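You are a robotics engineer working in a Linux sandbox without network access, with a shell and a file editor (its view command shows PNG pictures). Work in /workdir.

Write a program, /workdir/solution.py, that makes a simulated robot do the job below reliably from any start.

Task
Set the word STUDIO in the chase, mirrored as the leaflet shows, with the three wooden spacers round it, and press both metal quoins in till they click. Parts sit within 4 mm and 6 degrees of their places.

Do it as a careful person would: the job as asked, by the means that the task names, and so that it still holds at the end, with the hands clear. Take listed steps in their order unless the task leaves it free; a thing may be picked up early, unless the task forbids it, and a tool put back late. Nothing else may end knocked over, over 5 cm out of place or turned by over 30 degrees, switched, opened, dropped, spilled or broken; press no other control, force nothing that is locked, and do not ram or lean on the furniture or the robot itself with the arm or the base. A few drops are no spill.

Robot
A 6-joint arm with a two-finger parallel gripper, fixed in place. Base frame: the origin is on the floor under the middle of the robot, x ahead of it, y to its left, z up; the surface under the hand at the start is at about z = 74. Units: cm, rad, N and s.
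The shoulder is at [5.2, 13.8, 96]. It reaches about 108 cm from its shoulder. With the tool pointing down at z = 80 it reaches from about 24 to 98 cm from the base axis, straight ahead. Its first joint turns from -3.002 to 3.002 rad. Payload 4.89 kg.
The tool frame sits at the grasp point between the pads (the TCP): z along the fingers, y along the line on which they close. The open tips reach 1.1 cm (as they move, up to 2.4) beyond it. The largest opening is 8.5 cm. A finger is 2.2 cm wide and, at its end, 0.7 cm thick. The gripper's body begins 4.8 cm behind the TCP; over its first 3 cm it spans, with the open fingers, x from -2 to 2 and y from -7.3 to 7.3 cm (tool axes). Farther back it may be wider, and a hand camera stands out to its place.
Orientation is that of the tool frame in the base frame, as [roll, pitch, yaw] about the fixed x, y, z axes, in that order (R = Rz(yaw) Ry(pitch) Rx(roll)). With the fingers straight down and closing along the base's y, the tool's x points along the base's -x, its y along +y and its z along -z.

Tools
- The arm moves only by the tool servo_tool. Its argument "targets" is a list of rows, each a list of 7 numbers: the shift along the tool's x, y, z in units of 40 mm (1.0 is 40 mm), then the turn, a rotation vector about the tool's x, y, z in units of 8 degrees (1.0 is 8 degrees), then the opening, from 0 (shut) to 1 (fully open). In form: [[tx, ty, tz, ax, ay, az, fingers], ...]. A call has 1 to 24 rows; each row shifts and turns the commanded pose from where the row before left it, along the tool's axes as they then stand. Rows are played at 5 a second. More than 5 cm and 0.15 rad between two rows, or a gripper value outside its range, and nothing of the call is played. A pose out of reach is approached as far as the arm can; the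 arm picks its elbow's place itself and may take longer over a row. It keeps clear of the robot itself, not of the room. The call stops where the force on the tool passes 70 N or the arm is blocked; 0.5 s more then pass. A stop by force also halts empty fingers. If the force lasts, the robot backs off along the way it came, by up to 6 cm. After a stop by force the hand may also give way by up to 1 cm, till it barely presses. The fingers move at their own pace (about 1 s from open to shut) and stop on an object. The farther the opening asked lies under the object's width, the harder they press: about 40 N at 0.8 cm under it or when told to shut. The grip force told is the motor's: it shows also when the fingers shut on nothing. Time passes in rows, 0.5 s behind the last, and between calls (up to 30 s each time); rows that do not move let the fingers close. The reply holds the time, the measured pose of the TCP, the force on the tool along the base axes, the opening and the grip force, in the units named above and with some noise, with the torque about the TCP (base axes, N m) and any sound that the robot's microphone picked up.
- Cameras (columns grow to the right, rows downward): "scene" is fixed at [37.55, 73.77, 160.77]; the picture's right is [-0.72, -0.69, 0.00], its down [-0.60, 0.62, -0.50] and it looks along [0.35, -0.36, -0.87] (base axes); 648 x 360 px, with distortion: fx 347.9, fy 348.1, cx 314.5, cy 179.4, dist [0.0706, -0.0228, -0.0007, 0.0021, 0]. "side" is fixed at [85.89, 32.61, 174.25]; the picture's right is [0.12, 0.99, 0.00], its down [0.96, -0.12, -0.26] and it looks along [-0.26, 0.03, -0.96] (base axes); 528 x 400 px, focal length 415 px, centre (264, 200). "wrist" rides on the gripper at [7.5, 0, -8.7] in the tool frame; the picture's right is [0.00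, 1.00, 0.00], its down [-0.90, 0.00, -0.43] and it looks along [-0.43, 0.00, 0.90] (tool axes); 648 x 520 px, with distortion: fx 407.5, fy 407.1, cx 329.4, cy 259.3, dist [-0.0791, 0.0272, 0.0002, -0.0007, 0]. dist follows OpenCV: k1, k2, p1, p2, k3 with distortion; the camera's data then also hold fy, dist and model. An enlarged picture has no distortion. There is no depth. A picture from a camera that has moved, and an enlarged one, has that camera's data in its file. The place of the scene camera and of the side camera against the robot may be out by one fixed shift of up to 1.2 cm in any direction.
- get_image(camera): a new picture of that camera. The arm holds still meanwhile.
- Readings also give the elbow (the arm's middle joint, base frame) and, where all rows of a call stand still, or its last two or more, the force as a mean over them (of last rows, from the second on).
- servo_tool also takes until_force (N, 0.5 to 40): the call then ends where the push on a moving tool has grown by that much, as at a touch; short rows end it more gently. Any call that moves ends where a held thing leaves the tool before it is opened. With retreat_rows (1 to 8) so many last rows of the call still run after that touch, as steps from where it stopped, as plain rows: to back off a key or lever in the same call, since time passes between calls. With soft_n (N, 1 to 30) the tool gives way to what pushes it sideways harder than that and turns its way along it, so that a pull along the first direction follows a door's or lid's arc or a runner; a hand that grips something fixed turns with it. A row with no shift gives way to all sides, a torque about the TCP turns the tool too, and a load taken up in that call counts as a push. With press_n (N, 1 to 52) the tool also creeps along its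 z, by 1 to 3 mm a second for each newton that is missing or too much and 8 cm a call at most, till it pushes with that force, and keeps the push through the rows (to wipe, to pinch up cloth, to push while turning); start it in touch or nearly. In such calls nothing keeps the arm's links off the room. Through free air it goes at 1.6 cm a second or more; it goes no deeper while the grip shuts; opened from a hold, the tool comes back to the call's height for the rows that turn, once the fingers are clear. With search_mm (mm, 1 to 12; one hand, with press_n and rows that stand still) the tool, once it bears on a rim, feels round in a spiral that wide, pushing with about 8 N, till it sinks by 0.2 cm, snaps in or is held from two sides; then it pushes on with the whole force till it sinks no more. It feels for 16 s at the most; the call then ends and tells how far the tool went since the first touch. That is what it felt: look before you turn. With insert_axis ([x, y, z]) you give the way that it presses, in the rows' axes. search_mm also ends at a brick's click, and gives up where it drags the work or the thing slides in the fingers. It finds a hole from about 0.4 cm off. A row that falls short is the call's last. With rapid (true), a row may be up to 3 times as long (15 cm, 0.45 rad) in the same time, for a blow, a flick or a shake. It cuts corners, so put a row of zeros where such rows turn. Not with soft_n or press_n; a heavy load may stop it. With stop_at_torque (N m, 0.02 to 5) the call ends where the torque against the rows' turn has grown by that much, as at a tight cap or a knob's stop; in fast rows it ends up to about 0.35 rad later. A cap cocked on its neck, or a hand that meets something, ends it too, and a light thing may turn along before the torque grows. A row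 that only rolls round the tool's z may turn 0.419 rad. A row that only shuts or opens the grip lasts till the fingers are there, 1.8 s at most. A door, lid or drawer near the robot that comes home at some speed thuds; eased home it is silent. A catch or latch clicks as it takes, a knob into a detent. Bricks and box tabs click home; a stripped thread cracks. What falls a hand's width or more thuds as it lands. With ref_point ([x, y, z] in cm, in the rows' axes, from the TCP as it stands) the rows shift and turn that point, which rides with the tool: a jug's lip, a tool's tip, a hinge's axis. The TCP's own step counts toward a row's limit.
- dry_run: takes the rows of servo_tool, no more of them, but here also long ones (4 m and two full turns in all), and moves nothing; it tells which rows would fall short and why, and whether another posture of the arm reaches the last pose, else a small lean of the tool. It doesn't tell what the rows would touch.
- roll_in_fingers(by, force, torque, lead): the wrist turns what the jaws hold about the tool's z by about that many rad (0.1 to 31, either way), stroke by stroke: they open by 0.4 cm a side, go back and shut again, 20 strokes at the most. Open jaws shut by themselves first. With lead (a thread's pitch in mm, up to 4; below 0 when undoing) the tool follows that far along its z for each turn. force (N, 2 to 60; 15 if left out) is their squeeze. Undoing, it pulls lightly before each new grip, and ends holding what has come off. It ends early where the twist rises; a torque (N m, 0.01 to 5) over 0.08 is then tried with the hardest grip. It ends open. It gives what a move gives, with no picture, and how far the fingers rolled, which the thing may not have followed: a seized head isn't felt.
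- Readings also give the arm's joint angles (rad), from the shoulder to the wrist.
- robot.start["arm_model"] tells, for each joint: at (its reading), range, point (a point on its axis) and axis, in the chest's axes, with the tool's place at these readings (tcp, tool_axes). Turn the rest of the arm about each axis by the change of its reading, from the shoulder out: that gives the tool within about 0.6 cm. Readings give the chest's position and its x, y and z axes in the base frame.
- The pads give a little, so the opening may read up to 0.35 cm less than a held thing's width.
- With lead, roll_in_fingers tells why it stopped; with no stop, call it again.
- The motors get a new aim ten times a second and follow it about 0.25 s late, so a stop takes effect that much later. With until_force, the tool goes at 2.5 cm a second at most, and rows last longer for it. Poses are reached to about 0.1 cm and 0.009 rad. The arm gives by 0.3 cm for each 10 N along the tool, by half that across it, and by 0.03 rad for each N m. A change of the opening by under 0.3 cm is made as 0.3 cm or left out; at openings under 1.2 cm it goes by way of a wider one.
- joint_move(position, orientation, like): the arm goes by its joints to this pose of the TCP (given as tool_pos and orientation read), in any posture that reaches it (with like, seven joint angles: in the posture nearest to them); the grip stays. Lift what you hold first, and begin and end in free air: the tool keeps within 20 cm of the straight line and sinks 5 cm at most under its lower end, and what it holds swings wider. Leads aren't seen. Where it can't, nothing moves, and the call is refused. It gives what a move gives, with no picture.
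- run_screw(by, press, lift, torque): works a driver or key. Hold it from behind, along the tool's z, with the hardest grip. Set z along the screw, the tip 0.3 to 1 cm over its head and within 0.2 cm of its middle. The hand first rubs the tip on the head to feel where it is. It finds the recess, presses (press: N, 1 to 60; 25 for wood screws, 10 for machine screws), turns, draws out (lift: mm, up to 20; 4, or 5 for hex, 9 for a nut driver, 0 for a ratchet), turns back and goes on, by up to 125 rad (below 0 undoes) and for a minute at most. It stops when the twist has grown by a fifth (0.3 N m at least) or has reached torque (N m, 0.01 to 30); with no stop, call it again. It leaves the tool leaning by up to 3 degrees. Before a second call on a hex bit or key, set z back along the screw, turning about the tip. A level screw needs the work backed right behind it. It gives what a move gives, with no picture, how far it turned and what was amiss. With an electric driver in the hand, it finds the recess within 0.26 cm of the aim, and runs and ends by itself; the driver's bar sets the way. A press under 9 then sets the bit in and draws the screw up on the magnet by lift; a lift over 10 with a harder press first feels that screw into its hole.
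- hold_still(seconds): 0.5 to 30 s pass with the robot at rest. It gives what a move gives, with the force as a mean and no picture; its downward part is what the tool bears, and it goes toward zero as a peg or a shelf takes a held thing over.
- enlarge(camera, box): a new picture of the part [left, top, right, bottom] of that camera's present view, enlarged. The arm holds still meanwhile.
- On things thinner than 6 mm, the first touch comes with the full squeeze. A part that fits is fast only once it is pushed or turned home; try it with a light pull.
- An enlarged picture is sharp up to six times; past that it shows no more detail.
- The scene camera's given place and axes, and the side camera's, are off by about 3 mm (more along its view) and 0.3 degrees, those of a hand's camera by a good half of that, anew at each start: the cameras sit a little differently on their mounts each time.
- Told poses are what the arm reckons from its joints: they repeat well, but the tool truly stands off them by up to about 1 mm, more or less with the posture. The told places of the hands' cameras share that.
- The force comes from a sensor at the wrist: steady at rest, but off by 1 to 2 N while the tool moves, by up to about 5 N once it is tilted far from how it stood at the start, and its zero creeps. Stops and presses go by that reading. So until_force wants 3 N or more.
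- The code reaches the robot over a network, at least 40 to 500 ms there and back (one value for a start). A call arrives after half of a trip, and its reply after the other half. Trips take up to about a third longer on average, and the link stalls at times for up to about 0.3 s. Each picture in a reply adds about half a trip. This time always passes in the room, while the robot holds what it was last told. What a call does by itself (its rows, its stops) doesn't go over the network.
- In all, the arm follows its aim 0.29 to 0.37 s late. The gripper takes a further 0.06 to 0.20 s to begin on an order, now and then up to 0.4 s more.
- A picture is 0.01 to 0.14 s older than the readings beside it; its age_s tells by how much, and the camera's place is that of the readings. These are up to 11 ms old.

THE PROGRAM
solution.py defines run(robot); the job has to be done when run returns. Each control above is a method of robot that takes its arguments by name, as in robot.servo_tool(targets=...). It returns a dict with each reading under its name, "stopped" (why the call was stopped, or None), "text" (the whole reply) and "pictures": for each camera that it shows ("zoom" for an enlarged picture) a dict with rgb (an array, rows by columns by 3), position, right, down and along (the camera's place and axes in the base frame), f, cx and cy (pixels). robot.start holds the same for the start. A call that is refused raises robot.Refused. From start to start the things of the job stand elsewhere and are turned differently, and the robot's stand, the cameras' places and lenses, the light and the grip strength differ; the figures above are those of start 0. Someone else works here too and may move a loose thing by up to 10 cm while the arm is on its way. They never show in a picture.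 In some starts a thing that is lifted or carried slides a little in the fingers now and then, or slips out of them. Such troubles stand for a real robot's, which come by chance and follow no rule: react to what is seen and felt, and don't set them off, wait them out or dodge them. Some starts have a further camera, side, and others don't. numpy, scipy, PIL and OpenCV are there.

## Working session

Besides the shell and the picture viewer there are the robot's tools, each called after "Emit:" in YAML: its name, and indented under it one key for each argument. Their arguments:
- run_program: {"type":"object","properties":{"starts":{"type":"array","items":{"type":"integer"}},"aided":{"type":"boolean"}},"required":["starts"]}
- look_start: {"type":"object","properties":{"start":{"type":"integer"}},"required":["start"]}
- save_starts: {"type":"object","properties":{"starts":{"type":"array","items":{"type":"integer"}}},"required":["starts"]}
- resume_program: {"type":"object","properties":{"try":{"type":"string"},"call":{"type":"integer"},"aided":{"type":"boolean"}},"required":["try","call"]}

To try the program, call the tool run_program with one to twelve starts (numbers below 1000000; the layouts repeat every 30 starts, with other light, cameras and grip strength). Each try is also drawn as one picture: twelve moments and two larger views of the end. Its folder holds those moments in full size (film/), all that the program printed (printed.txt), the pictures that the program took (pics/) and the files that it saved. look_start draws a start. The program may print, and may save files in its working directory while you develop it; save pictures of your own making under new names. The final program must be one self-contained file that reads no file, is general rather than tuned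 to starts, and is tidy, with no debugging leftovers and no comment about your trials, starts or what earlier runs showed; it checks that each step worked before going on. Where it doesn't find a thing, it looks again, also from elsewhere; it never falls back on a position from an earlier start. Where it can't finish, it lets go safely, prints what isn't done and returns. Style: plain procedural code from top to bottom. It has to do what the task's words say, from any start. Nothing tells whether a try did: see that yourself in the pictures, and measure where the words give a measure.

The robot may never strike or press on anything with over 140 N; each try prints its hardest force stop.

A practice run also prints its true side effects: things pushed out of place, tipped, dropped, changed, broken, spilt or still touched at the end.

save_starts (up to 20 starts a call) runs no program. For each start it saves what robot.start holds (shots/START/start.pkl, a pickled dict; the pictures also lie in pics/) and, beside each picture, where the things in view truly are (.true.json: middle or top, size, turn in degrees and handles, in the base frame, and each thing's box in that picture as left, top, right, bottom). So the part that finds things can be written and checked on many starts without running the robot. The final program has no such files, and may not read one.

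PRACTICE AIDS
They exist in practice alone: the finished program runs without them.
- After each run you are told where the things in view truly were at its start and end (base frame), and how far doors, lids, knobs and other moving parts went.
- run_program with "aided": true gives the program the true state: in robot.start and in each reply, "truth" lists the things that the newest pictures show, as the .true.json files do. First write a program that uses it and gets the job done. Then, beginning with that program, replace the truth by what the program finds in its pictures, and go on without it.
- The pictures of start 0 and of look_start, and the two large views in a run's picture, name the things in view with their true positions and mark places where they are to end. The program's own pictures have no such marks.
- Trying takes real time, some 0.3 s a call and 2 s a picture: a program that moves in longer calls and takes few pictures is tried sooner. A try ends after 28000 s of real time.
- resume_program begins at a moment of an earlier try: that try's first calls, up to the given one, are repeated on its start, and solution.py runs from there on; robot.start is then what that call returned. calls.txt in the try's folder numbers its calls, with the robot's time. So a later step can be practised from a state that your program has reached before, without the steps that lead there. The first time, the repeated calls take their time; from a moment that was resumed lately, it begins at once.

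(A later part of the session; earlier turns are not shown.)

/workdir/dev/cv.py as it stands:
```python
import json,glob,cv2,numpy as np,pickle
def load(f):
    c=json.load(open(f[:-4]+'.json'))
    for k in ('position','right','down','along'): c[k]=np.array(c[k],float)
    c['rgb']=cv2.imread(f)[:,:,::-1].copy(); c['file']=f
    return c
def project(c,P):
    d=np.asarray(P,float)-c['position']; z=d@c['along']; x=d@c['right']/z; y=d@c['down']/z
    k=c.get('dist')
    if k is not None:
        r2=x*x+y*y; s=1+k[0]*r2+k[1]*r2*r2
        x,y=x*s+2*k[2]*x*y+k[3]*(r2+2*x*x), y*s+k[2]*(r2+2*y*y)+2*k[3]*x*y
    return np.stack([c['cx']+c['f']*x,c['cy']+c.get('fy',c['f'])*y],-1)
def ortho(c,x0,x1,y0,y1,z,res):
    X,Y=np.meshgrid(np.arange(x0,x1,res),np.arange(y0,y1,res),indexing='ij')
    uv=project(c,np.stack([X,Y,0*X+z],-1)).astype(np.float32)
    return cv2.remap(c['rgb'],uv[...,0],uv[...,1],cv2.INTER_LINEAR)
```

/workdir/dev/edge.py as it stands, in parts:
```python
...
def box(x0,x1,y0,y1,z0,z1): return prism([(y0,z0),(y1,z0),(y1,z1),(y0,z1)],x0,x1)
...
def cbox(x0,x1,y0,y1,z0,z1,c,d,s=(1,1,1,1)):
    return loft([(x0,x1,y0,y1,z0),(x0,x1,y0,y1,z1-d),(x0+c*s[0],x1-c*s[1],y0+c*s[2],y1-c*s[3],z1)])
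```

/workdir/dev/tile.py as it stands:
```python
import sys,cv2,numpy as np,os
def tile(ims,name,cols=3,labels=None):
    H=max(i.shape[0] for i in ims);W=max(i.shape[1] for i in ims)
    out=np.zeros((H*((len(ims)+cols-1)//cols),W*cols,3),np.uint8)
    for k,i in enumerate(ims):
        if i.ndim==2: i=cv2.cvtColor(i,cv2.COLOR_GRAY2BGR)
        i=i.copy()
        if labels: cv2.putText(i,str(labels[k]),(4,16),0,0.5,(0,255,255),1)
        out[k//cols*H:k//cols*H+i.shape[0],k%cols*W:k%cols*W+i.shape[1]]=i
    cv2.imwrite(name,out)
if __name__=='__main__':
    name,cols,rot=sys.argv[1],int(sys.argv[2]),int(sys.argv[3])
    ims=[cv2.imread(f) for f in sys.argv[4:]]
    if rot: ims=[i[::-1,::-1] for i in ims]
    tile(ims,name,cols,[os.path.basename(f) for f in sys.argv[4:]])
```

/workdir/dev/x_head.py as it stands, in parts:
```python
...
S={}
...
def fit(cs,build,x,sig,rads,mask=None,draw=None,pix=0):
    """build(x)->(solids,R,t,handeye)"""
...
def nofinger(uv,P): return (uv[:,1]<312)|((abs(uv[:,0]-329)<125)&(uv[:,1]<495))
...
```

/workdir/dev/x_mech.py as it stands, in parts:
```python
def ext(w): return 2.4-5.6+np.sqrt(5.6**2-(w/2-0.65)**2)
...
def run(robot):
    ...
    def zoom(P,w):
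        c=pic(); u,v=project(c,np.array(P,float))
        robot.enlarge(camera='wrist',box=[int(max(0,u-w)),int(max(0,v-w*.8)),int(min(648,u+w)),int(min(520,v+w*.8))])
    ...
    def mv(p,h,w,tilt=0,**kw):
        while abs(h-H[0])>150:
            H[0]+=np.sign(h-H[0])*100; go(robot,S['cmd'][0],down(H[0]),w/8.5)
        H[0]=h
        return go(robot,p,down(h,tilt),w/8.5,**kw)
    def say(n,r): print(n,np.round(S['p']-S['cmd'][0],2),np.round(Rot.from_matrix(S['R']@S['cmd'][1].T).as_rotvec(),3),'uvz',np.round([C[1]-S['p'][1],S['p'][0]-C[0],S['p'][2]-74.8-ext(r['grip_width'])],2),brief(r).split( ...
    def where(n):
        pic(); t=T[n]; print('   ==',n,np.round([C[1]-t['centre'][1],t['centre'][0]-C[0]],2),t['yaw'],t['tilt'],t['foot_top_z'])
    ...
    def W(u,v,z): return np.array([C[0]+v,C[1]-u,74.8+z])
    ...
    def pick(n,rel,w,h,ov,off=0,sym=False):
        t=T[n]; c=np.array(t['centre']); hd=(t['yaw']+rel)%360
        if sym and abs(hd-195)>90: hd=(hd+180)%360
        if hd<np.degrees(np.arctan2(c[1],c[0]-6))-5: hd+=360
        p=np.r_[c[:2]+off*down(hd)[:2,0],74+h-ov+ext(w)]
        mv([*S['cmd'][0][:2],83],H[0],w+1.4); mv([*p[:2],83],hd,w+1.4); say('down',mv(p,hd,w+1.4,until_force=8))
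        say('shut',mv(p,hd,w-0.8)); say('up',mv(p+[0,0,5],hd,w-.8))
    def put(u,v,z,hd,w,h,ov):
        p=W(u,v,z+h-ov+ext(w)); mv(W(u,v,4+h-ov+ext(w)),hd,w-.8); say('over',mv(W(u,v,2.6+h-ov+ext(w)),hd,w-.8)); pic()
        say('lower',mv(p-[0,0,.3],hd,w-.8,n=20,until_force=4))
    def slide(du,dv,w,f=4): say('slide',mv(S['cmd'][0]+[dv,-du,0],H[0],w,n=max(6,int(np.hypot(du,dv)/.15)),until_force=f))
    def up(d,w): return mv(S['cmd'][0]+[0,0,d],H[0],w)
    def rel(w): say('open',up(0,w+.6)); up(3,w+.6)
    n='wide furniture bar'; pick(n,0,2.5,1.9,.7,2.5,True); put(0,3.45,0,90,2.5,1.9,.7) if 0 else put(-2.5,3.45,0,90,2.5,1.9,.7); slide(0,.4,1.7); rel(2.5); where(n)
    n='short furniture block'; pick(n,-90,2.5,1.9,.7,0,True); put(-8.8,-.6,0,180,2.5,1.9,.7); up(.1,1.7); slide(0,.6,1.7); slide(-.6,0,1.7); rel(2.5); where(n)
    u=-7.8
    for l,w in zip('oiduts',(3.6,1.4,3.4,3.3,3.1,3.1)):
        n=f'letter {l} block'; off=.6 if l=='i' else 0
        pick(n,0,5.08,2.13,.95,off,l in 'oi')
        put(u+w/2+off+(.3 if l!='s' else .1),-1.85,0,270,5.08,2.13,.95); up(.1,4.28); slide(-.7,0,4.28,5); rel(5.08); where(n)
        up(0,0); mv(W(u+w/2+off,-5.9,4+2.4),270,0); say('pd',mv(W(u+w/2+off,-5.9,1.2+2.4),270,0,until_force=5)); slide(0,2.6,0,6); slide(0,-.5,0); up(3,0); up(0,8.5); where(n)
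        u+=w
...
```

Emit:
run_program:
  starts: [8]
  aided: true

```text
start 8: the program ran to its end; ended at 382 s after 234 calls; force stops 0; side effects: none; picture: runs/008_start8/film.png
truly, at the start (base frame, cm): wide furniture bar middle [68.0, 30.7, 74.9], turned -93.0 degrees; narrow furniture bar middle [43.2, 13.5, 74.9], turned 77.0 degrees; short furniture block middle [73.7, 47.4, 74.9], turned 123.0 degrees; letter o block middle [45.8, -3.2, 75.2], turned 112.0 degrees; letter i block middle [74.3, -20.4, 75.2], turned -81.0 degrees; letter d block middle [65.2, -9.5, 75.2], turned -24.0 degrees; letter u block middle [54.8, 42.6, 75.2], turned -166.0 degrees; letter t block middle [48.0, 61.7, 75.2], turned 161.0 degrees; letter s block middle [61.9, 39.5, 75.2], turned -165.0 degrees; short spring quoin middle [70.2, -2.3, 74.8], turned 88.0 degrees; long spring quoin middle [54.0, -5.4, 74.8], turned 26.0 degrees; letter l block middle [48.5, -12.5, 75.2], turned -92.0 degrees; leaflet middle [90.9, 11.2, 87.3], turned -87.0 degrees
truly, at the end (base frame, cm): wide furniture bar middle [61.5, 20.0, 75.7], turned 90.0 degrees; narrow furniture bar middle [50.8, 22.7, 76.8], turned -96.0 degrees; short furniture block middle [57.6, 29.0, 75.7], turned 90.0 degrees; letter o block middle [57.7, 26.0, 76.0], turned -90.0 degrees; letter i block middle [57.7, 23.5, 76.0], turned -90.0 degrees; letter d block middle [57.6, 20.0, 76.5], turned 91.0 degrees; letter u block middle [57.6, 16.3, 76.4], turned 88.0 degrees; letter t block middle [48.6, 63.0, 75.2], turned 161.0 degrees; letter s block middle [57.6, 12.0, 76.0], turned -92.0 degrees; short spring quoin middle [70.2, -2.3, 74.8], turned 88.0 degrees; long spring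 quoin middle [54.0, -5.4, 74.8], turned 26.0 degrees; leaflet middle [90.9, 11.2, 87.3], turned -87.0 degrees; letter l block middle [48.5, -12.5, 75.2], turned -92.0 degrees
=0.1 st=None {}
shut [ 0.89  1.   -0.13] [-0.007  0.002 -0.031] uvz [-20.43   4.73   0.26] [-0.3, -0.1, 0.3] T=[0.01, -0.04, 0.01] w=5.12 gf=27.4 st=None {'mean force': [-0.18, -0.13, 0.33]}
up [ 0.89  1.   -0.12] [-0.007  0.002 -0.031] uvz [-20.43   4.73   5.27] [-0.1, 0.2, -0.6] T=[-0.02, -0.01, 0.0] w=5.12 gf=27.1 st=None {}
over [-0.03  1.21  0.03] [-0.009  0.004 -0.036] uvz [ 7.44 -1.88  3.82] [-0.1, 0.2, -0.5] T=[-0.03, -0.02, 0.02] w=5.12 gf=26.4 st=None {}
lower [-0.01  1.2   0.  ] [-0.009  0.004 -0.036] uvz [ 7.45 -1.86  1.08] [-0.1, -0.1, 0.8] T=[0.04, -0.05, 0.0] w=5.12 gf=26.8 st=stopped in row 20: ;  {'stopped in row 20': "; "}
slide [-0.02  1.2  -0.03] [-0.009  0.004 -0.036] uvz [ 6.75 -1.87  1.15] [-0.4, 0.3, -0.3] T=[-0.04, -0.07, 0.02] w=5.12 gf=27.3 st=None {}
open [-0.02  1.19 -0.03] [-0.009  0.004 -0.036] uvz [ 6.76 -1.87  1.26] [-0.3, 0.2, -0.2] T=[-0.02, -0.05, 0.01] w=5.68 gf=0.1 st=None {'mean force': [-0.29, 0.08, -0.15]}
   == letter s block [ 7.87 -1.86] -92.0 0 [74.8, 77.1]
pd [-0.03  1.28 -0.01] [-0.01   0.004 -0.036] uvz [ 7.27 -5.93  1.23] [-0.2, -0.2, 0.0] T=[0.03, -0.03, 0.01] w=0.0 gf=25.0 st=None {}
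slide [0.   1.29 0.03] [-0.009  0.004 -0.036] uvz [ 7.26 -4.11  1.27] [-0.6, 0.2, 0.0] T=[-0.03, -0.05, 0.01] w=0.0 gf=24.7 st=stopped in row 16: ;  {'stopped in row 16': "; "}
slide [0.04 1.34 0.02] [-0.009  0.004 -0.036] uvz [ 7.21 -4.57  1.26] [-0.4, 0.1, 0.0] T=[-0.01, -0.07, 0.0] w=0.0 gf=25.2 st=None {}
   == letter s block [ 8.07 -0.46] -92.0 0 [74.8, 77.1]
down [0.01 1.71 0.05] [-0.004  0.005 -0.027] uvz [  7.3  -15.41   0.67] [0.2, 0.2, 0.6] T=[-0.02, 0.01, 0.01] w=3.07 gf=0.1 st=None {}
shut [0.01 1.71 0.05] [-0.004  0.005 -0.036] uvz [  7.3  -15.41   0.6 ] [0.1, 0.0, 1.0] T=[-0.07, 0.02, 0.01] w=1.72 gf=29.2 st=None {'mean force': [-0.05, 0.01, 0.63]}
up [0.02 1.71 0.01] [-0.004  0.005 -0.038] uvz [  7.3  -15.4    5.56] [-0.2, -0.2, -1.1] T=[0.03, -0.02, 0.0] w=1.72 gf=29.2 st=None {}
over [0.4  1.41 0.38] [-0.009 -0.001 -0.033] uvz [-3.91 -3.4   4.33] [-2.2, 3.4, 8.8] T=[-0.2, -0.05, -0.02] w=1.72 gf=29.8 st=None {}
lower [0.41 1.4  0.  ] [-0.009 -0.001 -0.033] uvz [-3.9  -3.39  4.22] [0.0, 0.4, 0.9] T=[-0.02, -0.03, 0.01] w=1.72 gf=29.5 st=stopped in row 3: ;  {'stopped in row 3': "; "}
open [0.39 1.28 0.  ] [-0.009 -0.001 -0.033] uvz [-3.78 -3.41  4.24] [-0.3, 0.4, 0.1] T=[-0.06, -0.03, 0.01] w=2.31 gf=0.6 st=None {'mean force': [-0.11, 0.38, 0.05]}
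   == narrow furniture bar [-2.63 -7.26] -96.0 180 [75.8, 77.7]
```

```bash
cd /workdir && sed -e "s/st=stopped in row.*/STOP/" -e 's/T=\[[^]]*\]//' -e 's/st=None.*//' runs/008_start8/printed.txt | head -62 | cut -c1-150
```

```text
n 3180 mad 0.49901801466228934
[ 5.8064e+01  2.0066e+01 -1.5720e+00  7.5000e-02 -4.0000e-02  4.2000e-02
 -1.0000e-03 -2.0000e-03  1.0000e-03]
down [-0.08 -0.01  0.  ] [ 0.002  0.003 -0.004] uvz [-8.12  9.73  0.53] [0.0, 0.2, -0.3]  w=3.93 gf=0.0 
shut [-0.08 -0.01  0.  ] [ 0.002  0.003 -0.004] uvz [-8.12  9.73  0.4 ] [0.0, 0.0, -0.1]  w=2.48 gf=29.8 
up [-0.08 -0.01 -0.03] [ 0.     0.004 -0.006] uvz [-8.12  9.73  5.37] [0.0, 0.1, -1.2]  w=2.48 gf=30.0 
over [-0.07 -0.04  0.05] [ 0.002  0.    -0.005] uvz [-2.46  3.38  3.85] [0.0, 0.5, -0.8]  w=2.48 gf=30.1 
lower [-0.06  0.03  0.  ] [ 0.     0.002 -0.004] uvz [-2.53  3.39  2.03] [-0.7, 0.7, -0.4]  w=2.48 gf=30.3 STOP
slide [0.   0.01 0.03] [ 0.002  0.006 -0.004] uvz [-2.51  3.44  2.06] [-0.1, 0.2, -0.2]  w=2.48 gf=29.8 STOP
open [-0.01  0.02  0.02] [ 0.002  0.006 -0.002] uvz [-2.52  3.43  2.1 ] [0.2, 0.3, 0.1]  w=3.14 gf=0.1 
   == wide furniture bar [0.07 3.14] 90.0 0 [74.8, 76.7]
down [ 0.03 -0.02 -0.02] [-0.003  0.004 -0.001] uvz [-27.31  15.67   0.51] [0.1, -0.2, 0.1]  w=3.93 gf=0.2 
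shut [ 0.03 -0.01 -0.02] [-0.003  0.004 -0.001] uvz [-27.32  15.67   0.38] [0.1, -0.1, 0.1]  w=2.48 gf=21.3 
up [ 0.   -0.03  0.03] [-0.001  0.002 -0.001] uvz [-27.3   15.64   5.43] [-0.3, 0.0, -0.3]  w=2.48 gf=21.2 
over [-0.   -0.06  0.02] [-0.     0.002 -0.002] uvz [-8.74 -0.6   3.82] [-0.2, 0.0, 0.2]  w=2.48 gf=21.4 
lower [ 0.04 -0.02  0.  ] [-0.     0.002 -0.002] uvz [-8.78 -0.56  1.19] [0.0, 0.0, 0.4]  w=2.48 gf=21.6 STOP
slide [ 0.    0.   -0.02] [-0.     0.007 -0.   ] uvz [-8.8  -0.42  1.27] [-0.4, 0.2, -0.2]  w=2.48 gf=21.3 STOP
slide [ 0.01  0.   -0.02] [-0.006  0.005 -0.001] uvz [-9.08 -0.41  1.27] [-0.3, -0.5, 0.0]  w=2.48 gf=21.3 STOP
open [ 0.   -0.01 -0.01] [-0.    -0.002  0.   ] uvz [-9.07 -0.42  1.33] [0.0, 0.0, -0.2]  w=3.14 gf=0.1 
   == short furniture block [-9.03 -0.36] 90.0 0 [74.8, 76.7]
down [-0.06  0.    0.04] [-0.     0.006  0.   ] uvz [ 23.27 -12.32   0.74] [-0.2, 0.1, 0.3]  w=6.53 gf=0.1 
shut [-0.07  0.    0.05] [-0.     0.006  0.   ] uvz [ 23.27 -12.33   0.43] [-0.5, 0.1, 0.1]  w=5.08 gf=24.1 
up [-0.07  0.03  0.05] [-0.001  0.003  0.   ] uvz [ 23.24 -12.33   5.43] [-0.1, -0.2, -0.6]  w=5.08 gf=24.1 
over [0.04 0.03 0.06] [-0.002 -0.004 -0.002] uvz [-5.73 -1.81  3.84] [-0.1, 0.6, -0.3]  w=5.08 gf=24.5 
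lower [0.04 0.01 0.  ] [-0.002 -0.004 -0.002] uvz [-5.71 -1.81  1.28] [-0.1, 0.4, 0.5]  w=5.08 gf=24.0 STOP
slide [ 0.05  0.   -0.04] [-0.002 -0.004 -0.002] uvz [-5.99 -1.8   1.34] [-0.2, -0.9, -0.6]  w=5.08 gf=24.0 STOP
open [ 0.05  0.   -0.04] [-0.002 -0.004 -0.002] uvz [-5.99 -1.8   1.46] [0.0, -0.1, -0.1]  w=5.68 gf=0.0 
   == letter o block [-5.93 -1.76] -90.0 0 [74.8, 77.1]
pd [ 0.09  0.01 -0.01] [-0.002 -0.004 -0.002] uvz [-6.01 -5.81  1.23] [0.0, 0.0, 0.2]  w=0.0 gf=24.9 
slide [ 0.   -0.02 -0.05] [-0.002 -0.004 -0.   ] uvz [-5.98 -4.13  1.19] [-1.0, 0.1, -0.1]  w=0.0 gf=24.9 STOP
slide [ 0.08 -0.03 -0.01] [-0.002 -0.004 -0.002] uvz [-5.97 -4.55  1.23] [0.0, 0.1, 0.0]  w=0.0 gf=25.5 
   == letter o block [-5.93 -0.36] -90.0 0 [74.8, 77.1]
down [-0.07 -0.04  0.02] [-0.001  0.004 -0.007] uvz [41.1  16.26  0.72] [0.0, 0.1, 0.2]  w=6.53 gf=0.0 
shut [-0.07 -0.05  0.03] [-0.     0.002  0.002] uvz [41.11 16.26  0.41] [-0.2, 0.2, 0.3]  w=5.08 gf=24.5 
up [-0.08 -0.06  0.01] [-0.     0.002  0.002] uvz [41.12 16.25  5.39] [-0.1, 0.3, -0.5]  w=5.08 gf=23.9 
over [-0.01 -0.06  0.07] [ 0.002  0.004 -0.001] uvz [-2.54 -1.86  3.85] [0.0, 0.3, 0.3]  w=5.08 gf=24.5 
lower [ 0.04 -0.06  0.  ] [ 0.003 -0.001 -0.002] uvz [-2.54 -1.81  1.21] [-0.1, 0.2, 0.3]  w=5.08 gf=24.0 STOP
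slide [-0.02  0.    0.02] [-0.002  0.002 -0.   ] uvz [-2.84 -1.87  1.33] [-0.1, -0.6, -0.6]  w=5.08 gf=23.8 STOP
open [-0.02  0.    0.02] [-0.    -0.001 -0.   ] uvz [-2.84 -1.87  1.45] [0.0, 0.3, -0.3]  w=5.68 gf=0.0 
   == letter i block [-3.43 -1.86] -90.0 0 [74.8, 77.1]
pd [0.05 0.02 0.02] [-0.    -0.001 -0.   ] uvz [-2.92 -5.85  1.26] [0.0, 0.4, -0.1]  w=0.0 gf=21.8 
slide [0.   0.01 0.  ] [ 0.     0.002 -0.   ] uvz [-2.91 -4.13  1.24] [-0.9, 0.0, 0.3]  w=0.0 gf=22.6 STOP
slide [ 0.08  0.01 -0.02] [-0.    -0.001 -0.   ] uvz [-2.91 -4.55  1.22] [0.2, 0.3, -0.1]  w=0.0 gf=21.4 
   == letter i block [-3.43 -0.36] -90.0 0 [74.8, 77.1]
down [-0.23  0.8   0.06] [-0.002 -0.001 -0.038] uvz [28.77  6.91  0.76] [0.1, 0.4, 0.0]  w=6.53 gf=0.1 
shut [-0.24  0.8   0.07] [-0.002 -0.001 -0.038] uvz [28.77  6.9   0.45] [0.3, 0.3, 0.2]  w=5.08 gf=24.2 
up [-0.24  0.79  0.06] [-0.002 -0.001 -0.038] uvz [28.78  6.9   5.44] [-0.1, 0.0, -0.4]  w=5.08 gf=23.9 
over [ 0.85  1.13 -0.06] [-0.004 -0.004 -0.035] uvz [-1.93 -1.    3.72] [0.2, 0.2, -0.3]  w=5.08 gf=24.1 
lower [0.84 1.13 0.  ] [-0.004 -0.002 -0.035] uvz [-1.93 -1.01  3.57] [0.0, 0.2, 0.4]  w=5.08 gf=24.3 STOP
slide [ 0.87  1.08 -0.02] [-0.004 -0.002 -0.035] uvz [-2.58 -0.98  3.65] [-0.1, -0.2, -0.2]  w=5.08 gf=24.6 
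open [ 0.88  1.08 -0.02] [-0.004 -0.002 -0.035] uvz [-2.58 -0.97  3.77] [-0.1, -0.1, 0.2]  w=5.68 gf=0.0 
   == letter d block [ 0.17 -1.66] 85.0 90 [74.8, 78.2]
pd [ 0.82  1.22 -0.01] [-0.004 -0.002 -0.035] uvz [-2.32 -5.08  1.23] [-0.1, 0.1, 0.1]  w=0.0 gf=19.2 
slide [ 0.    1.2  -0.01] [-0.005  0.002 -0.035] uvz [-2.3  -4.16  1.23] [-0.6, 0.2, -0.3]  w=0.0 gf=18.6 STOP
slide [ 0.08  1.17 -0.01] [-0.005 -0.001 -0.035] uvz [-2.27 -4.58  1.23] [0.3, 0.1, 0.0]  w=0.0 gf=18.4 
   == letter d block [ 0.27 -1.46] 85.0 90 [74.8, 78.2]
down [ 0.78  1.14 -0.08] [-0.004  0.002 -0.032] uvz [-23.67  -2.48   0.62] [0.3, 0.1, 0.2]  w=6.53 gf=0.1 
shut [ 0.79  1.14 -0.05] [-0.004  0.002 -0.032] uvz [-23.67  -2.47   0.34] [0.2, 0.2, 0.4]  w=5.12 gf=26.9 
up [ 0.78  1.13 -0.04] [-0.004  0.002 -0.032] uvz [-23.66  -2.48   5.35] [-0.5, 0.3, -0.6]  w=5.12 gf=27.1 
over [-0.   1.1  0.7] [-0.002 -0.001 -0.038] uvz [ 1.45 -1.85  4.49] [-3.3, -1.2, 16.8]  w=5.12 gf=26.9 
lower [0.02 1.11 0.  ] [-0.002 -0.002 -0.038] uvz [ 1.44 -1.83  4.36] [0.1, 0.1, -0.2]  w=5.08 gf=26.7 STOP
slide [-0.06  1.15 -0.03] [-0.002 -0.002 -0.038] uvz [ 0.7  -1.91  4.43] [-0.1, -0.2, -0.2]  w=5.08 gf=27.0 
```

```bash
cd /workdir && cat > dev/t6.py <<'E'
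from edge import *
from tile import tile
np.set_printoptions(suppress=True)
fs=sorted(glob.glob('/workdir/runs/008_start8/pics/*zoom.png'))
cs=[load(f) for f in fs+sorted(glob.glob('/workdir/runs/008_start8/pics/*wrist.png'))[1:5]]
P=dict(x=58.064,y=20.066,yaw=-1.5708,a=10.33,b=4.72,wl=1.75,wr=1.8,wf=1.7,wn=1.8,qr=1.68,qn=1.68,g0=-2.95,g1=2.95,h0=-2.68,h1=1.86,p0=-14.33,p1=15.97,r0=-9.37,r1=7.56,c=0.15,d=0.15,hx=0.07,hy=-.04,hz=.1,ra=0,rb=0,rc=0)
K=list(P)
def build(x):
    p=type('o',(),dict(zip(K,x)))
    a,b=p.a,p.b; R_=a+p.qr; N=-b-p.qn; z=(74.8,75.8,p.c,p.d)
    sol=[box(p.p0,p.p1,p.r0,p.r1,74,74.8),cbox(-a-p.wl,-a,N-p.wn,b+p.wf,*z,(0,1,0,0)),cbox(-a,R_+p.wr,b,b+p.wf,*z,(0,0,1,0)),cbox(R_,R_+p.wr,N-p.wn,b,*z,(1,0,0,0)),cbox(-a,R_,N-p.wn,N,*z,(0,0,0,1)),
      cbox(-a,p.g0,N,-b,*z),cbox(p.g1,R_,N,-b,*z),cbox(a,R_,-b,p.h0,*z),cbox(a,R_,p.h1,b,*z)]
    return sol,Rot.from_euler('z',p.yaw).as_matrix(),np.array([p.x,p.y,0]),x[-6:]
if __name__=='__main__':
    tile([(255*(cv2.imread(fs[k])/255)**.6).astype(np.uint8) for k in (0,1,2,4,5,7)],'/workdir/v/a.png',3)
E
python3 dev/t6.py
```

```text
(no output)
```

View /workdir/v/a.png

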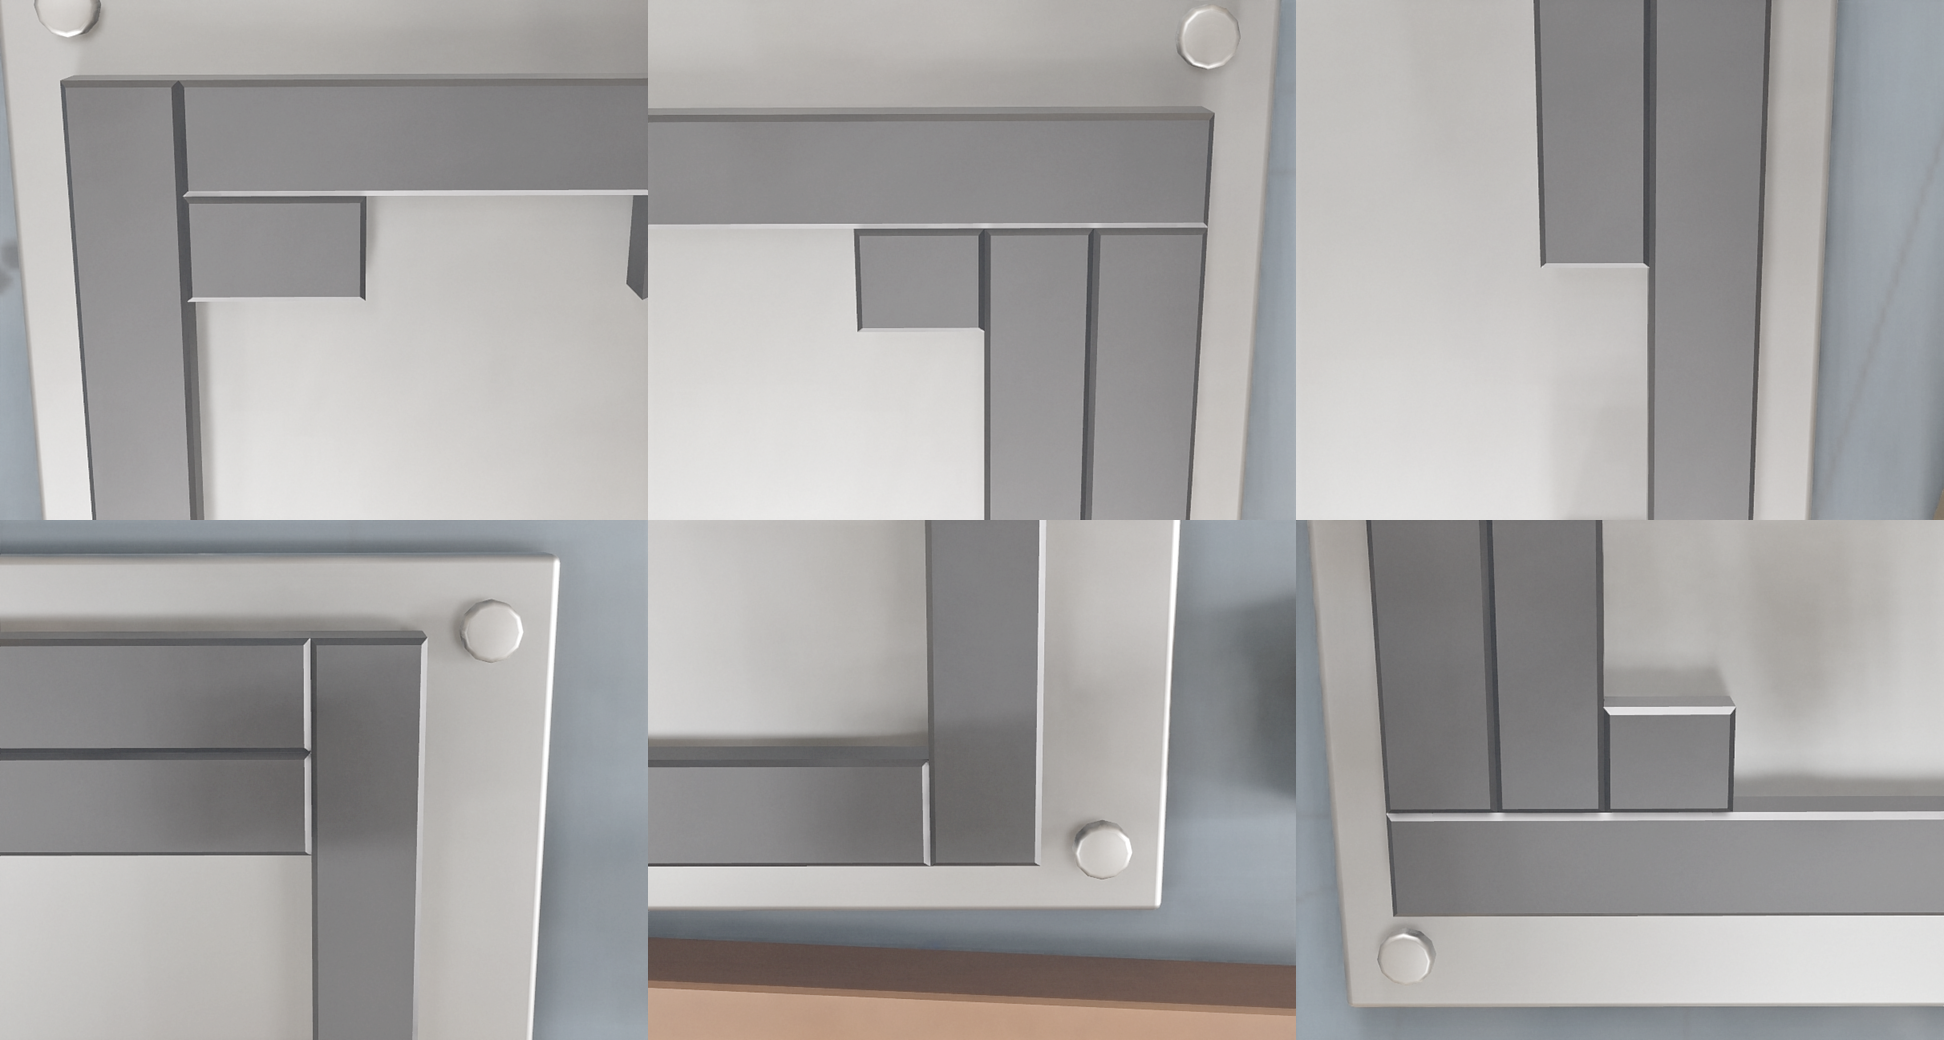

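```bash
cd /workdir && cat > dev/t7.py <<'E'
from edge import *
np.set_printoptions(suppress=True)
P=dict(x=58.064,y=20.066,yaw=-1.5708,a=10.33,b=4.70,w=1.8,qr=1.68,qn=1.68,g0=-2.95,g1=2.95,h0=-2.68,h1=1.86,p0=-14.33,p1=15.97,r0=-9.37,r1=7.56,hx=0.07,hy=-.04,hz=.1,ra=0,rb=0,rc=0)
K=list(P)
def build(x):
    p=type('o',(),dict(zip(K,x)))
    a,b=p.a,p.b; R_=a+p.qr; N=-b-p.qn; z=(74.8,75.8,.09,.09); w=p.w
    sol=[box(p.p0,p.p1,p.r0,p.r1,74,74.8),cbox(-a-w,-a,N-w,b+w,*z),cbox(-a,R_+w,b,b+w,*z),cbox(R_,R_+w,N-w,b,*z),cbox(-a,R_,N-w,N,*z),
      cbox(-a,p.g0,N,-b,*z),cbox(p.g1,R_,N,-b,*z),cbox(a,R_,-b,p.h0,*z),cbox(a,R_,p.h1,b,*z)]
    return sol,Rot.from_euler('z',p.yaw).as_matrix(),np.array([p.x,p.y,0]),x[-6:]
top=lambda uv,P:((P[:,2]>74.85)|((P[:,2]>74.7)&((abs(P[:,0]-.8)>14)|(abs(P[:,1]+.9)>8))))
x=np.array(list(P.values()),float); sig=np.full(len(x),1.); sig[-6:-3]=0.1; sig[-3:]=0.003
cs=[load(f) for f in sorted(glob.glob('/workdir/runs/008_start8/pics/*wrist.png'))[1:16]]
x=fit(cs,build,x,sig,[4,3,3,2,2,1.5,1.5],lambda uv,P:nofinger(uv,P)&top(uv,P),pix=-.5)
print({k:round(float(v),3) for k,v in zip(K,x)})
cs=[load(f) for f in sorted(glob.glob('/workdir/runs/008_start8/pics/*zoom.png'))]
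x=fit(cs,build,x,sig,[4,3,3,3,3,2.5,2.5,2.5],top,pix=-.5)
print({k:round(float(v),3) for k,v in zip(K,x)})
x[:3]=68.05,35.02,-1.57; x[-6:]=.12,-.12,-.25,0,-.003,0
cs=[load(f) for f in sorted(glob.glob('/workdir/runs/006_start0/pics/*wrist.png'))[1:21]]
x=fit(cs,build,x,sig,[3,3,2,2,1.5,1.5],lambda uv,P:nofinger(uv,P)&top(uv,P),pix=-.5)
print({k:round(float(v),3) for k,v in zip(K,x)})
E
python3 dev/t7.py
python3 - <<'E'
s=open('dev/x_mech.py').read()
s=s.replace("if hd<np.degrees(np.arctan2(c[1],c[0]-6))-5: hd+=360","q1=np.degrees(np.arctan2(c[1],c[0]-6)-np.arcsin(13.4/np.hypot(c[1],c[0]-6))); hd=(hd-q1)%360+q1")
s=s.replace("    n='wide furniture bar'; pick(","""    def probe(u,v,z,du,dv,hd,w):
        mv(W(u,v,z),hd,w); mv(W(u+du,v+dv,z),hd,w,n=20,until_force=4); say('P%s'%((du,dv),),S['r']); d=np.array([dv,-du,0])/np.hypot(du,dv)
        say('   +.15',mv(S['cmd'][0]+.15*d,hd,w)); mv(W(u,v,z),hd,w)
    if PROBE:
        mv(W(0,0,6),270,0)
        for z in (.1,.4,.7): probe(0,3,z+2.38,0,1.5,270,0)
        for z in (.1,.7): probe(0,-4.5,z+2.38,0,-2,270,0)
        probe(6,-3,.4+2.38,0,-1.5,270,0); probe(8.5,3.3,.4+2.38,1.5,0,270,0); probe(8.5,-.4,.4+2.38,3,0,270,0); probe(-8.5,0,.4+2.38,-1.5,0,270,0)
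        n='short furniture block'; pick(n,-90,2.5,1.9,.7,0,True); put(-8,0,0,180,2.5,1.9,.7); z=1.4+ext(2.5)
        probe(-8,1.5,z,0,1.2,180,1.7); probe(-8,-1.5,z,0,-1.2,180,1.7); probe(-8.5,1.5,z,-1.2,0,180,1.7); probe(8.5,1.5,z,1.2,0,180,1.7)
        up(4,1.7); put(-5,-14,-.8,180,2.5,1.9,.7); rel(2.5); where(n)
    n='wide furniture bar'; pick(""")
open('dev/x_mech.py','w').write(s)
E
(cat dev/x_head.py; echo "CX,CY,ZOOMS,PROBE=58.1,20.0,0,1"; cat dev/x_mech.py) > solution.py; sed -i 's/put(-5,-14,-.8/put(-12,-14,-.8/' solution.py
cat > dev/pr.sh <<'E'
sed -e "s/st=stopped in row.*/STOP/" -e 's/T=\[[^]]*\]//' -e "s/st=None {}//" -e "s/st=None {'mean force[^]]*\]}//" -e 's/\[[^]]*\] \[[^]]*\] uvz//' $1/printed.txt | cut -c1-150
E
```

```text
n 12704 mad 0.2924354354471016
{'x': 58.015, 'y': 20.082, 'yaw': -1.57, 'a': 10.319, 'b': 4.703, 'w': 1.794, 'qr': 1.741, 'qn': 1.727, 'g0': -2.927, 'g1': 2.939, 'h0': -2.631, 'h1': 1.834, 'p0': -14.298, 'p1': 16.007, 'r0': -9.354, 'r1': 7.604, 'hx': 0.043, 'hy': 0.008, 'hz': 0.045, 'ra': 0.002, 'rb': -0.0, 'rc': -0.001}
n 7396 mad 0.46375114255531624
{'x': 58.02, 'y': 20.072, 'yaw': -1.57, 'a': 10.322, 'b': 4.704, 'w': 1.798, 'qr': 1.733, 'qn': 1.732, 'g0': -2.933, 'g1': 2.945, 'h0': -2.633, 'h1': 1.839, 'p0': -14.31, 'p1': 16.006, 'r0': -9.379, 'r1': 7.602, 'hx': -0.066, 'hy': -0.054, 'hz': 0.024, 'ra': -0.002, 'rb': 0.007, 'rc': 0.001}
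n 20479 mad 0.30763370948935687
{'x': 67.997, 'y': 35.036, 'yaw': -1.569, 'a': 10.336, 'b': 4.709, 'w': 1.804, 'qr': 1.73, 'qn': 1.73, 'g0': -2.924, 'g1': 2.949, 'h0': -2.638, 'h1': 1.833, 'p0': -14.294, 'p1': 15.97, 'r0': -9.328, 'r1': 7.584, 'hx': 0.126, 'hy': -0.147, 'hz': -0.238, 'ra': -0.001, 'rb': -0.003, 'rc': -0.0}
```

Emit:
run_program:
  starts: [8]
  aided: true

```text
start 8: the program ran to its end; ended at 477 s after 270 calls; force stops 0; side effects: none; picture: runs/009_start8/film.png
truly, at the start (base frame, cm): wide furniture bar middle [68.0, 30.7, 74.9], turned -93.0 degrees; narrow furniture bar middle [43.2, 13.5, 74.9], turned 77.0 degrees; short furniture block middle [73.7, 47.4, 74.9], turned 123.0 degrees; letter o block middle [45.8, -3.2, 75.2], turned 112.0 degrees; letter i block middle [74.3, -20.4, 75.2], turned -81.0 degrees; letter d block middle [65.2, -9.5, 75.2], turned -24.0 degrees; letter u block middle [54.8, 42.6, 75.2], turned -166.0 degrees; letter t block middle [48.0, 61.7, 75.2], turned 161.0 degrees; letter s block middle [61.9, 39.5, 75.2], turned -165.0 degrees; short spring quoin middle [70.2, -2.3, 74.8], turned 88.0 degrees; long spring quoin middle [54.0, -5.4, 74.8], turned 26.0 degrees; letter l block middle [48.5, -12.5, 75.2], turned -92.0 degrees; leaflet middle [90.9, 11.2, 87.3], turned -87.0 degrees
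truly, at the end (base frame, cm): wide furniture bar middle [61.5, 20.0, 75.7], turned 90.0 degrees; narrow furniture bar middle [51.9, 22.4, 76.8], turned -86.0 degrees; short furniture block middle [57.7, 29.1, 75.7], turned 90.0 degrees; letter o block middle [57.7, 26.0, 76.0], turned -90.0 degrees; letter i block middle [57.6, 23.5, 76.0], turned -90.0 degrees; letter d block middle [57.6, 19.9, 76.5], turned 89.0 degrees; letter u block middle [57.6, 16.7, 76.4], turned 81.0 degrees; letter t block middle [48.6, 63.0, 75.2], turned 161.0 degrees; letter s block middle [57.6, 12.2, 76.0], turned -92.0 degrees; short spring quoin middle [70.2, -2.3, 74.8], turned 88.0 degrees; long spring quoin middle [54.0, -5.4, 74.8], turned 26.0 degrees; leaflet middle [90.9, 11.2, 87.3], turned -87.0 degrees; letter l block middle [48.5, -12.5, 75.2], turned -92.0 degrees
e {}
shut [ 0.79  0.97 -0.16] [-0.007  0.002 -0.031] uvz [-20.41   4.63   0.23] [-0.1, 0.3, 0.2] T=[-0.02, -0.01, 0.01] w=5.12 gf=27.2 st=None {'mean force': [-0.02, 0.15, 0.32]}
up [ 0.73  1.04 -0.21] [-0.007  0.001 -0.029] uvz [-20.48   4.57   5.18] [-0.2, 0.4, -0.8] T=[-0.04, -0.03, -0.01] w=5.12 gf=26.7 st=None {}
over [-0.11  1.23  0.03] [-0.012 -0.    -0.031] uvz [ 7.42 -1.96  3.82] [-0.1, -0.1, -0.3] T=[0.02, -0.02, 0.01] w=5.12 gf=27.1 st=None {}
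lower [-0.06  1.21  0.  ] [-0.012 -0.    -0.031] uvz [ 7.44 -1.91  1.04] [-0.1, 0.1, 0.2] T=[-0.01, -0.07, 0.01] w=5.12 gf=27.3 st=stopped in row 20: ;  {'stopped in row 20': "; "}
slide [-0.12  1.22 -0.02] [-0.012 -0.    -0.031] uvz [ 6.73 -1.97  1.12] [-0.2, -0.2, -0.4] T=[0.05, -0.06, 0.01] w=5.12 gf=26.9 st=None {}
open [-0.12  1.22 -0.02] [-0.012 -0.    -0.031] uvz [ 6.73 -1.97  1.23] [-0.1, -0.4, -0.1] T=[0.05, -0.04, 0.01] w=5.68 gf=0.1 st=None {'mean force': [-0.14, -0.25, -0.15]}
   == letter s block [ 7.76 -1.96] -92.0 0 [74.8, 77.1]
pd [-0.07  1.37  0.07] [-0.012  0.002 -0.031] uvz [ 7.18 -5.97  1.31] [0.1, 0.2, 0.1] T=[-0.01, 0.0, 0.01] w=0.0 gf=24.9 st=None {}
slide [0.   1.28 0.06] [-0.012  0.002 -0.031] uvz [ 7.27 -4.13  1.3 ] [-0.5, -0.1, 0.3] T=[-0.01, -0.03, 0.01] w=0.0 gf=24.8 st=stopped in row 16: ;  {'stopped in row 16': "; "}
slide [0.03 1.29 0.04] [-0.012 -0.    -0.031] uvz [ 7.26 -4.6   1.28] [0.1, -0.2, 0.0] T=[0.04, -0.01, 0.01] w=0.0 gf=24.7 st=None {}
   == letter s block [ 7.86 -0.46] -92.0 0 [74.8, 77.1]
down [-0.03  1.63  0.  ] [-0.01  -0.001 -0.026] uvz [  7.37 -15.45   0.62] [0.1, 0.2, -0.2] T=[-0.03, 0.02, 0.01] w=3.07 gf=0.1 st=None {}
shut [-0.03  1.63 -0.01] [-0.01  -0.001 -0.026] uvz [  7.37 -15.45   0.54] [0.0, -0.1, -0.1] T=[0.04, -0.02, 0.01] w=1.68 gf=29.7 st=None {'mean force': [-0.05, 0.07, 0.08]}
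up [0.   1.64 0.08] [-0.01  -0.001 -0.026] uvz [  7.36 -15.42   5.63] [-0.2, 0.1, -0.9] T=[-0.01, -0.04, 0.0] w=1.68 gf=29.9 st=None {}
over [0.41 1.44 0.25] [-0.012  0.002 -0.028] uvz [-3.94 -3.39  4.2 ] [-1.7, 2.9, 8.7] T=[-0.18, -0.02, -0.02] w=1.72 gf=29.3 st=None {}
lower [0.42 1.39 0.  ] [-0.012  0.001 -0.028] uvz [-3.89 -3.38  4.16] [0.0, 0.3, 0.8] T=[-0.03, -0.01, 0.02] w=1.72 gf=29.4 st=stopped in row 3: ;  {'stopped in row 3': "; "}
open [0.34 1.34 0.  ] [-0.012  0.001 -0.028] uvz [-3.84 -3.46  4.18] [-0.4, 0.2, -0.2] T=[-0.03, -0.03, 0.01] w=2.31 gf=0.1 st=None {'mean force': [-0.19, 0.28, 0.0]}
   == narrow furniture bar [-2.34 -6.16] -86.0 180 [75.8, 77.7]
```

```bash
cd /workdir && sh dev/pr.sh runs/009_start8 | grep -E '^P|\+\.15' | cut -c1-70; sh dev/pr.sh runs/009_start8 | grep -B4 '== wide'
```

```text
P(0, 1.5)  [0.03 3.5  0.15] [-0.9, 0.3, -0.1]  w=0.0 gf=24.7 STOP
   +.15  [0.04 3.51 0.16] [-4.7, 0.8, 0.8]  w=0.0 gf=24.4 
P(0, 1.5)  [0.09 4.03 0.44] [-0.7, 0.1, 0.4]  w=0.0 gf=24.6 STOP
   +.15  [0.09 4.04 0.44] [-2.9, -1.3, 0.6]  w=0.0 gf=24.4 
P(0, 1.5)  [0.08 4.04 0.7 ] [-1.2, 0.3, 0.0]  w=0.0 gf=24.2 STOP
   +.15  [0.08 4.05 0.7 ] [-4.3, 1.2, 0.9]  w=0.0 gf=25.0 
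P(0, -2)  [ 0.06 -5.36  0.16] [0.3, -0.3, -0.1]  w=0.0 gf=24.5 STOP
   +.15  [ 0.06 -5.37  0.17] [4.1, -1.2, -0.8]  w=0.0 gf=25.0 
P(0, -2)  [ 0.02 -5.9   0.79] [0.7, -0.3, 0.4]  w=0.0 gf=24.6 STOP
   +.15  [ 0.05 -5.92  0.82] [3.4, -0.4, 1.9]  w=0.0 gf=24.2 
P(0, -1.5)  [ 6.02 -4.15  0.44] [0.8, -0.1, -0.4]  w=0.0 gf=24.4 STOP
   +.15  [ 6.02 -4.17  0.45] [5.6, 0.8, -1.8]  w=0.0 gf=24.5 
P(1.5, 0)  [9.22 3.3  0.45] [0.0, 1.0, 0.0]  w=0.0 gf=24.6 STOP
   +.15  [9.23 3.3  0.46] [1.1, 4.3, 0.1]  w=0.0 gf=24.5 
P(3, 0)  [10.95 -0.4   0.42] [0.2, 0.7, -0.2]  w=0.0 gf=25.0 STOP
   +.15  [10.96 -0.41  0.42] [1.3, 4.1, 0.1]  w=0.0 gf=23.9 
P(-1.5, 0)  [-9.23  0.02  0.42] [0.1, -0.8, 0.0]  w=0.0 gf=24.8 STOP
   +.15  [-9.23  0.02  0.42] [-1.2, -4.5, 0.1]  w=0.0 gf=24.6 
P(0, 1.2)  [-8.08  2.12  1.45] [-0.5, -0.1, 0.0]  w=2.48 gf=22.4 STOP
   +.15  [-8.08  2.12  1.42] [-4.4, 0.4, 0.1]  w=2.48 gf=22.4 
P(0, -1.2)  [-8.11 -2.22  1.38] [1.3, 0.4, 0.0]  w=2.48 gf=22.0 STOP
   +.15  [-8.11 -2.23  1.4 ] [3.5, -0.5, -0.9]  w=2.48 gf=21.7 
P(-1.2, 0)  [-9.09  1.47  1.4 ] [-0.2, -0.9, -0.3]  w=2.48 gf=22.0 STO
   +.15  [-9.1   1.48  1.4 ] [-1.1, -3.9, 0.3]  w=2.48 gf=22.1 
P(1.2, 0)  [9.08 1.47 1.36] [-0.1, 1.2, -0.3]  w=2.48 gf=21.7 STOP
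   +.15  [9.09 1.46 1.36] [0.7, 4.0, -0.4]  w=2.48 gf=21.8 
over  [-2.49  3.38  3.71] [-0.2, 0.2, -0.6]  w=2.48 gf=30.4 
lower  [-2.51  3.38  1.95] [-0.3, 0.7, -0.3]  w=2.48 gf=30.2 STOP
slide  [-2.51  3.4   1.96] [-0.8, 0.5, -0.2]  w=2.48 gf=30.1 STOP
open  [-2.51  3.4   2.01] [0.0, 0.4, 0.0]  w=3.14 gf=0.1 
   == wide furniture bar [0.06 3.14] 91.0 0 [74.8, 76.7]
```

```bash
cd /workdir; ls runs/009_start8/pics/*wrist.png | head -14 | tr '\n' ' '; F=($(ls runs/009_start8/pics/*wrist.png)); python3 dev/tile.py v/a.png 3 0 ${F[7]} ${F[8]} ${F[9]} ${F[11]} ${F[13]} ${F[14]}
```

```text
runs/009_start8/pics/000_wrist.png runs/009_start8/pics/002_wrist.png runs/009_start8/pics/005_wrist.png runs/009_start8/pics/007_wrist.png runs/009_start8/pics/010_wrist.png runs/009_start8/pics/066_wrist.png runs/009_start8/pics/093_wrist.png runs/009_start8/pics/098_wrist.png runs/009_start8/pics/109_wrist.png runs/009_start8/pics/115_wrist.png runs/009_start8/pics/124_wrist.png runs/009_start8/pics/132_wrist.png runs/009_start8/pics/143_wrist.png runs/009_start8/pics/150_wrist.png 
```

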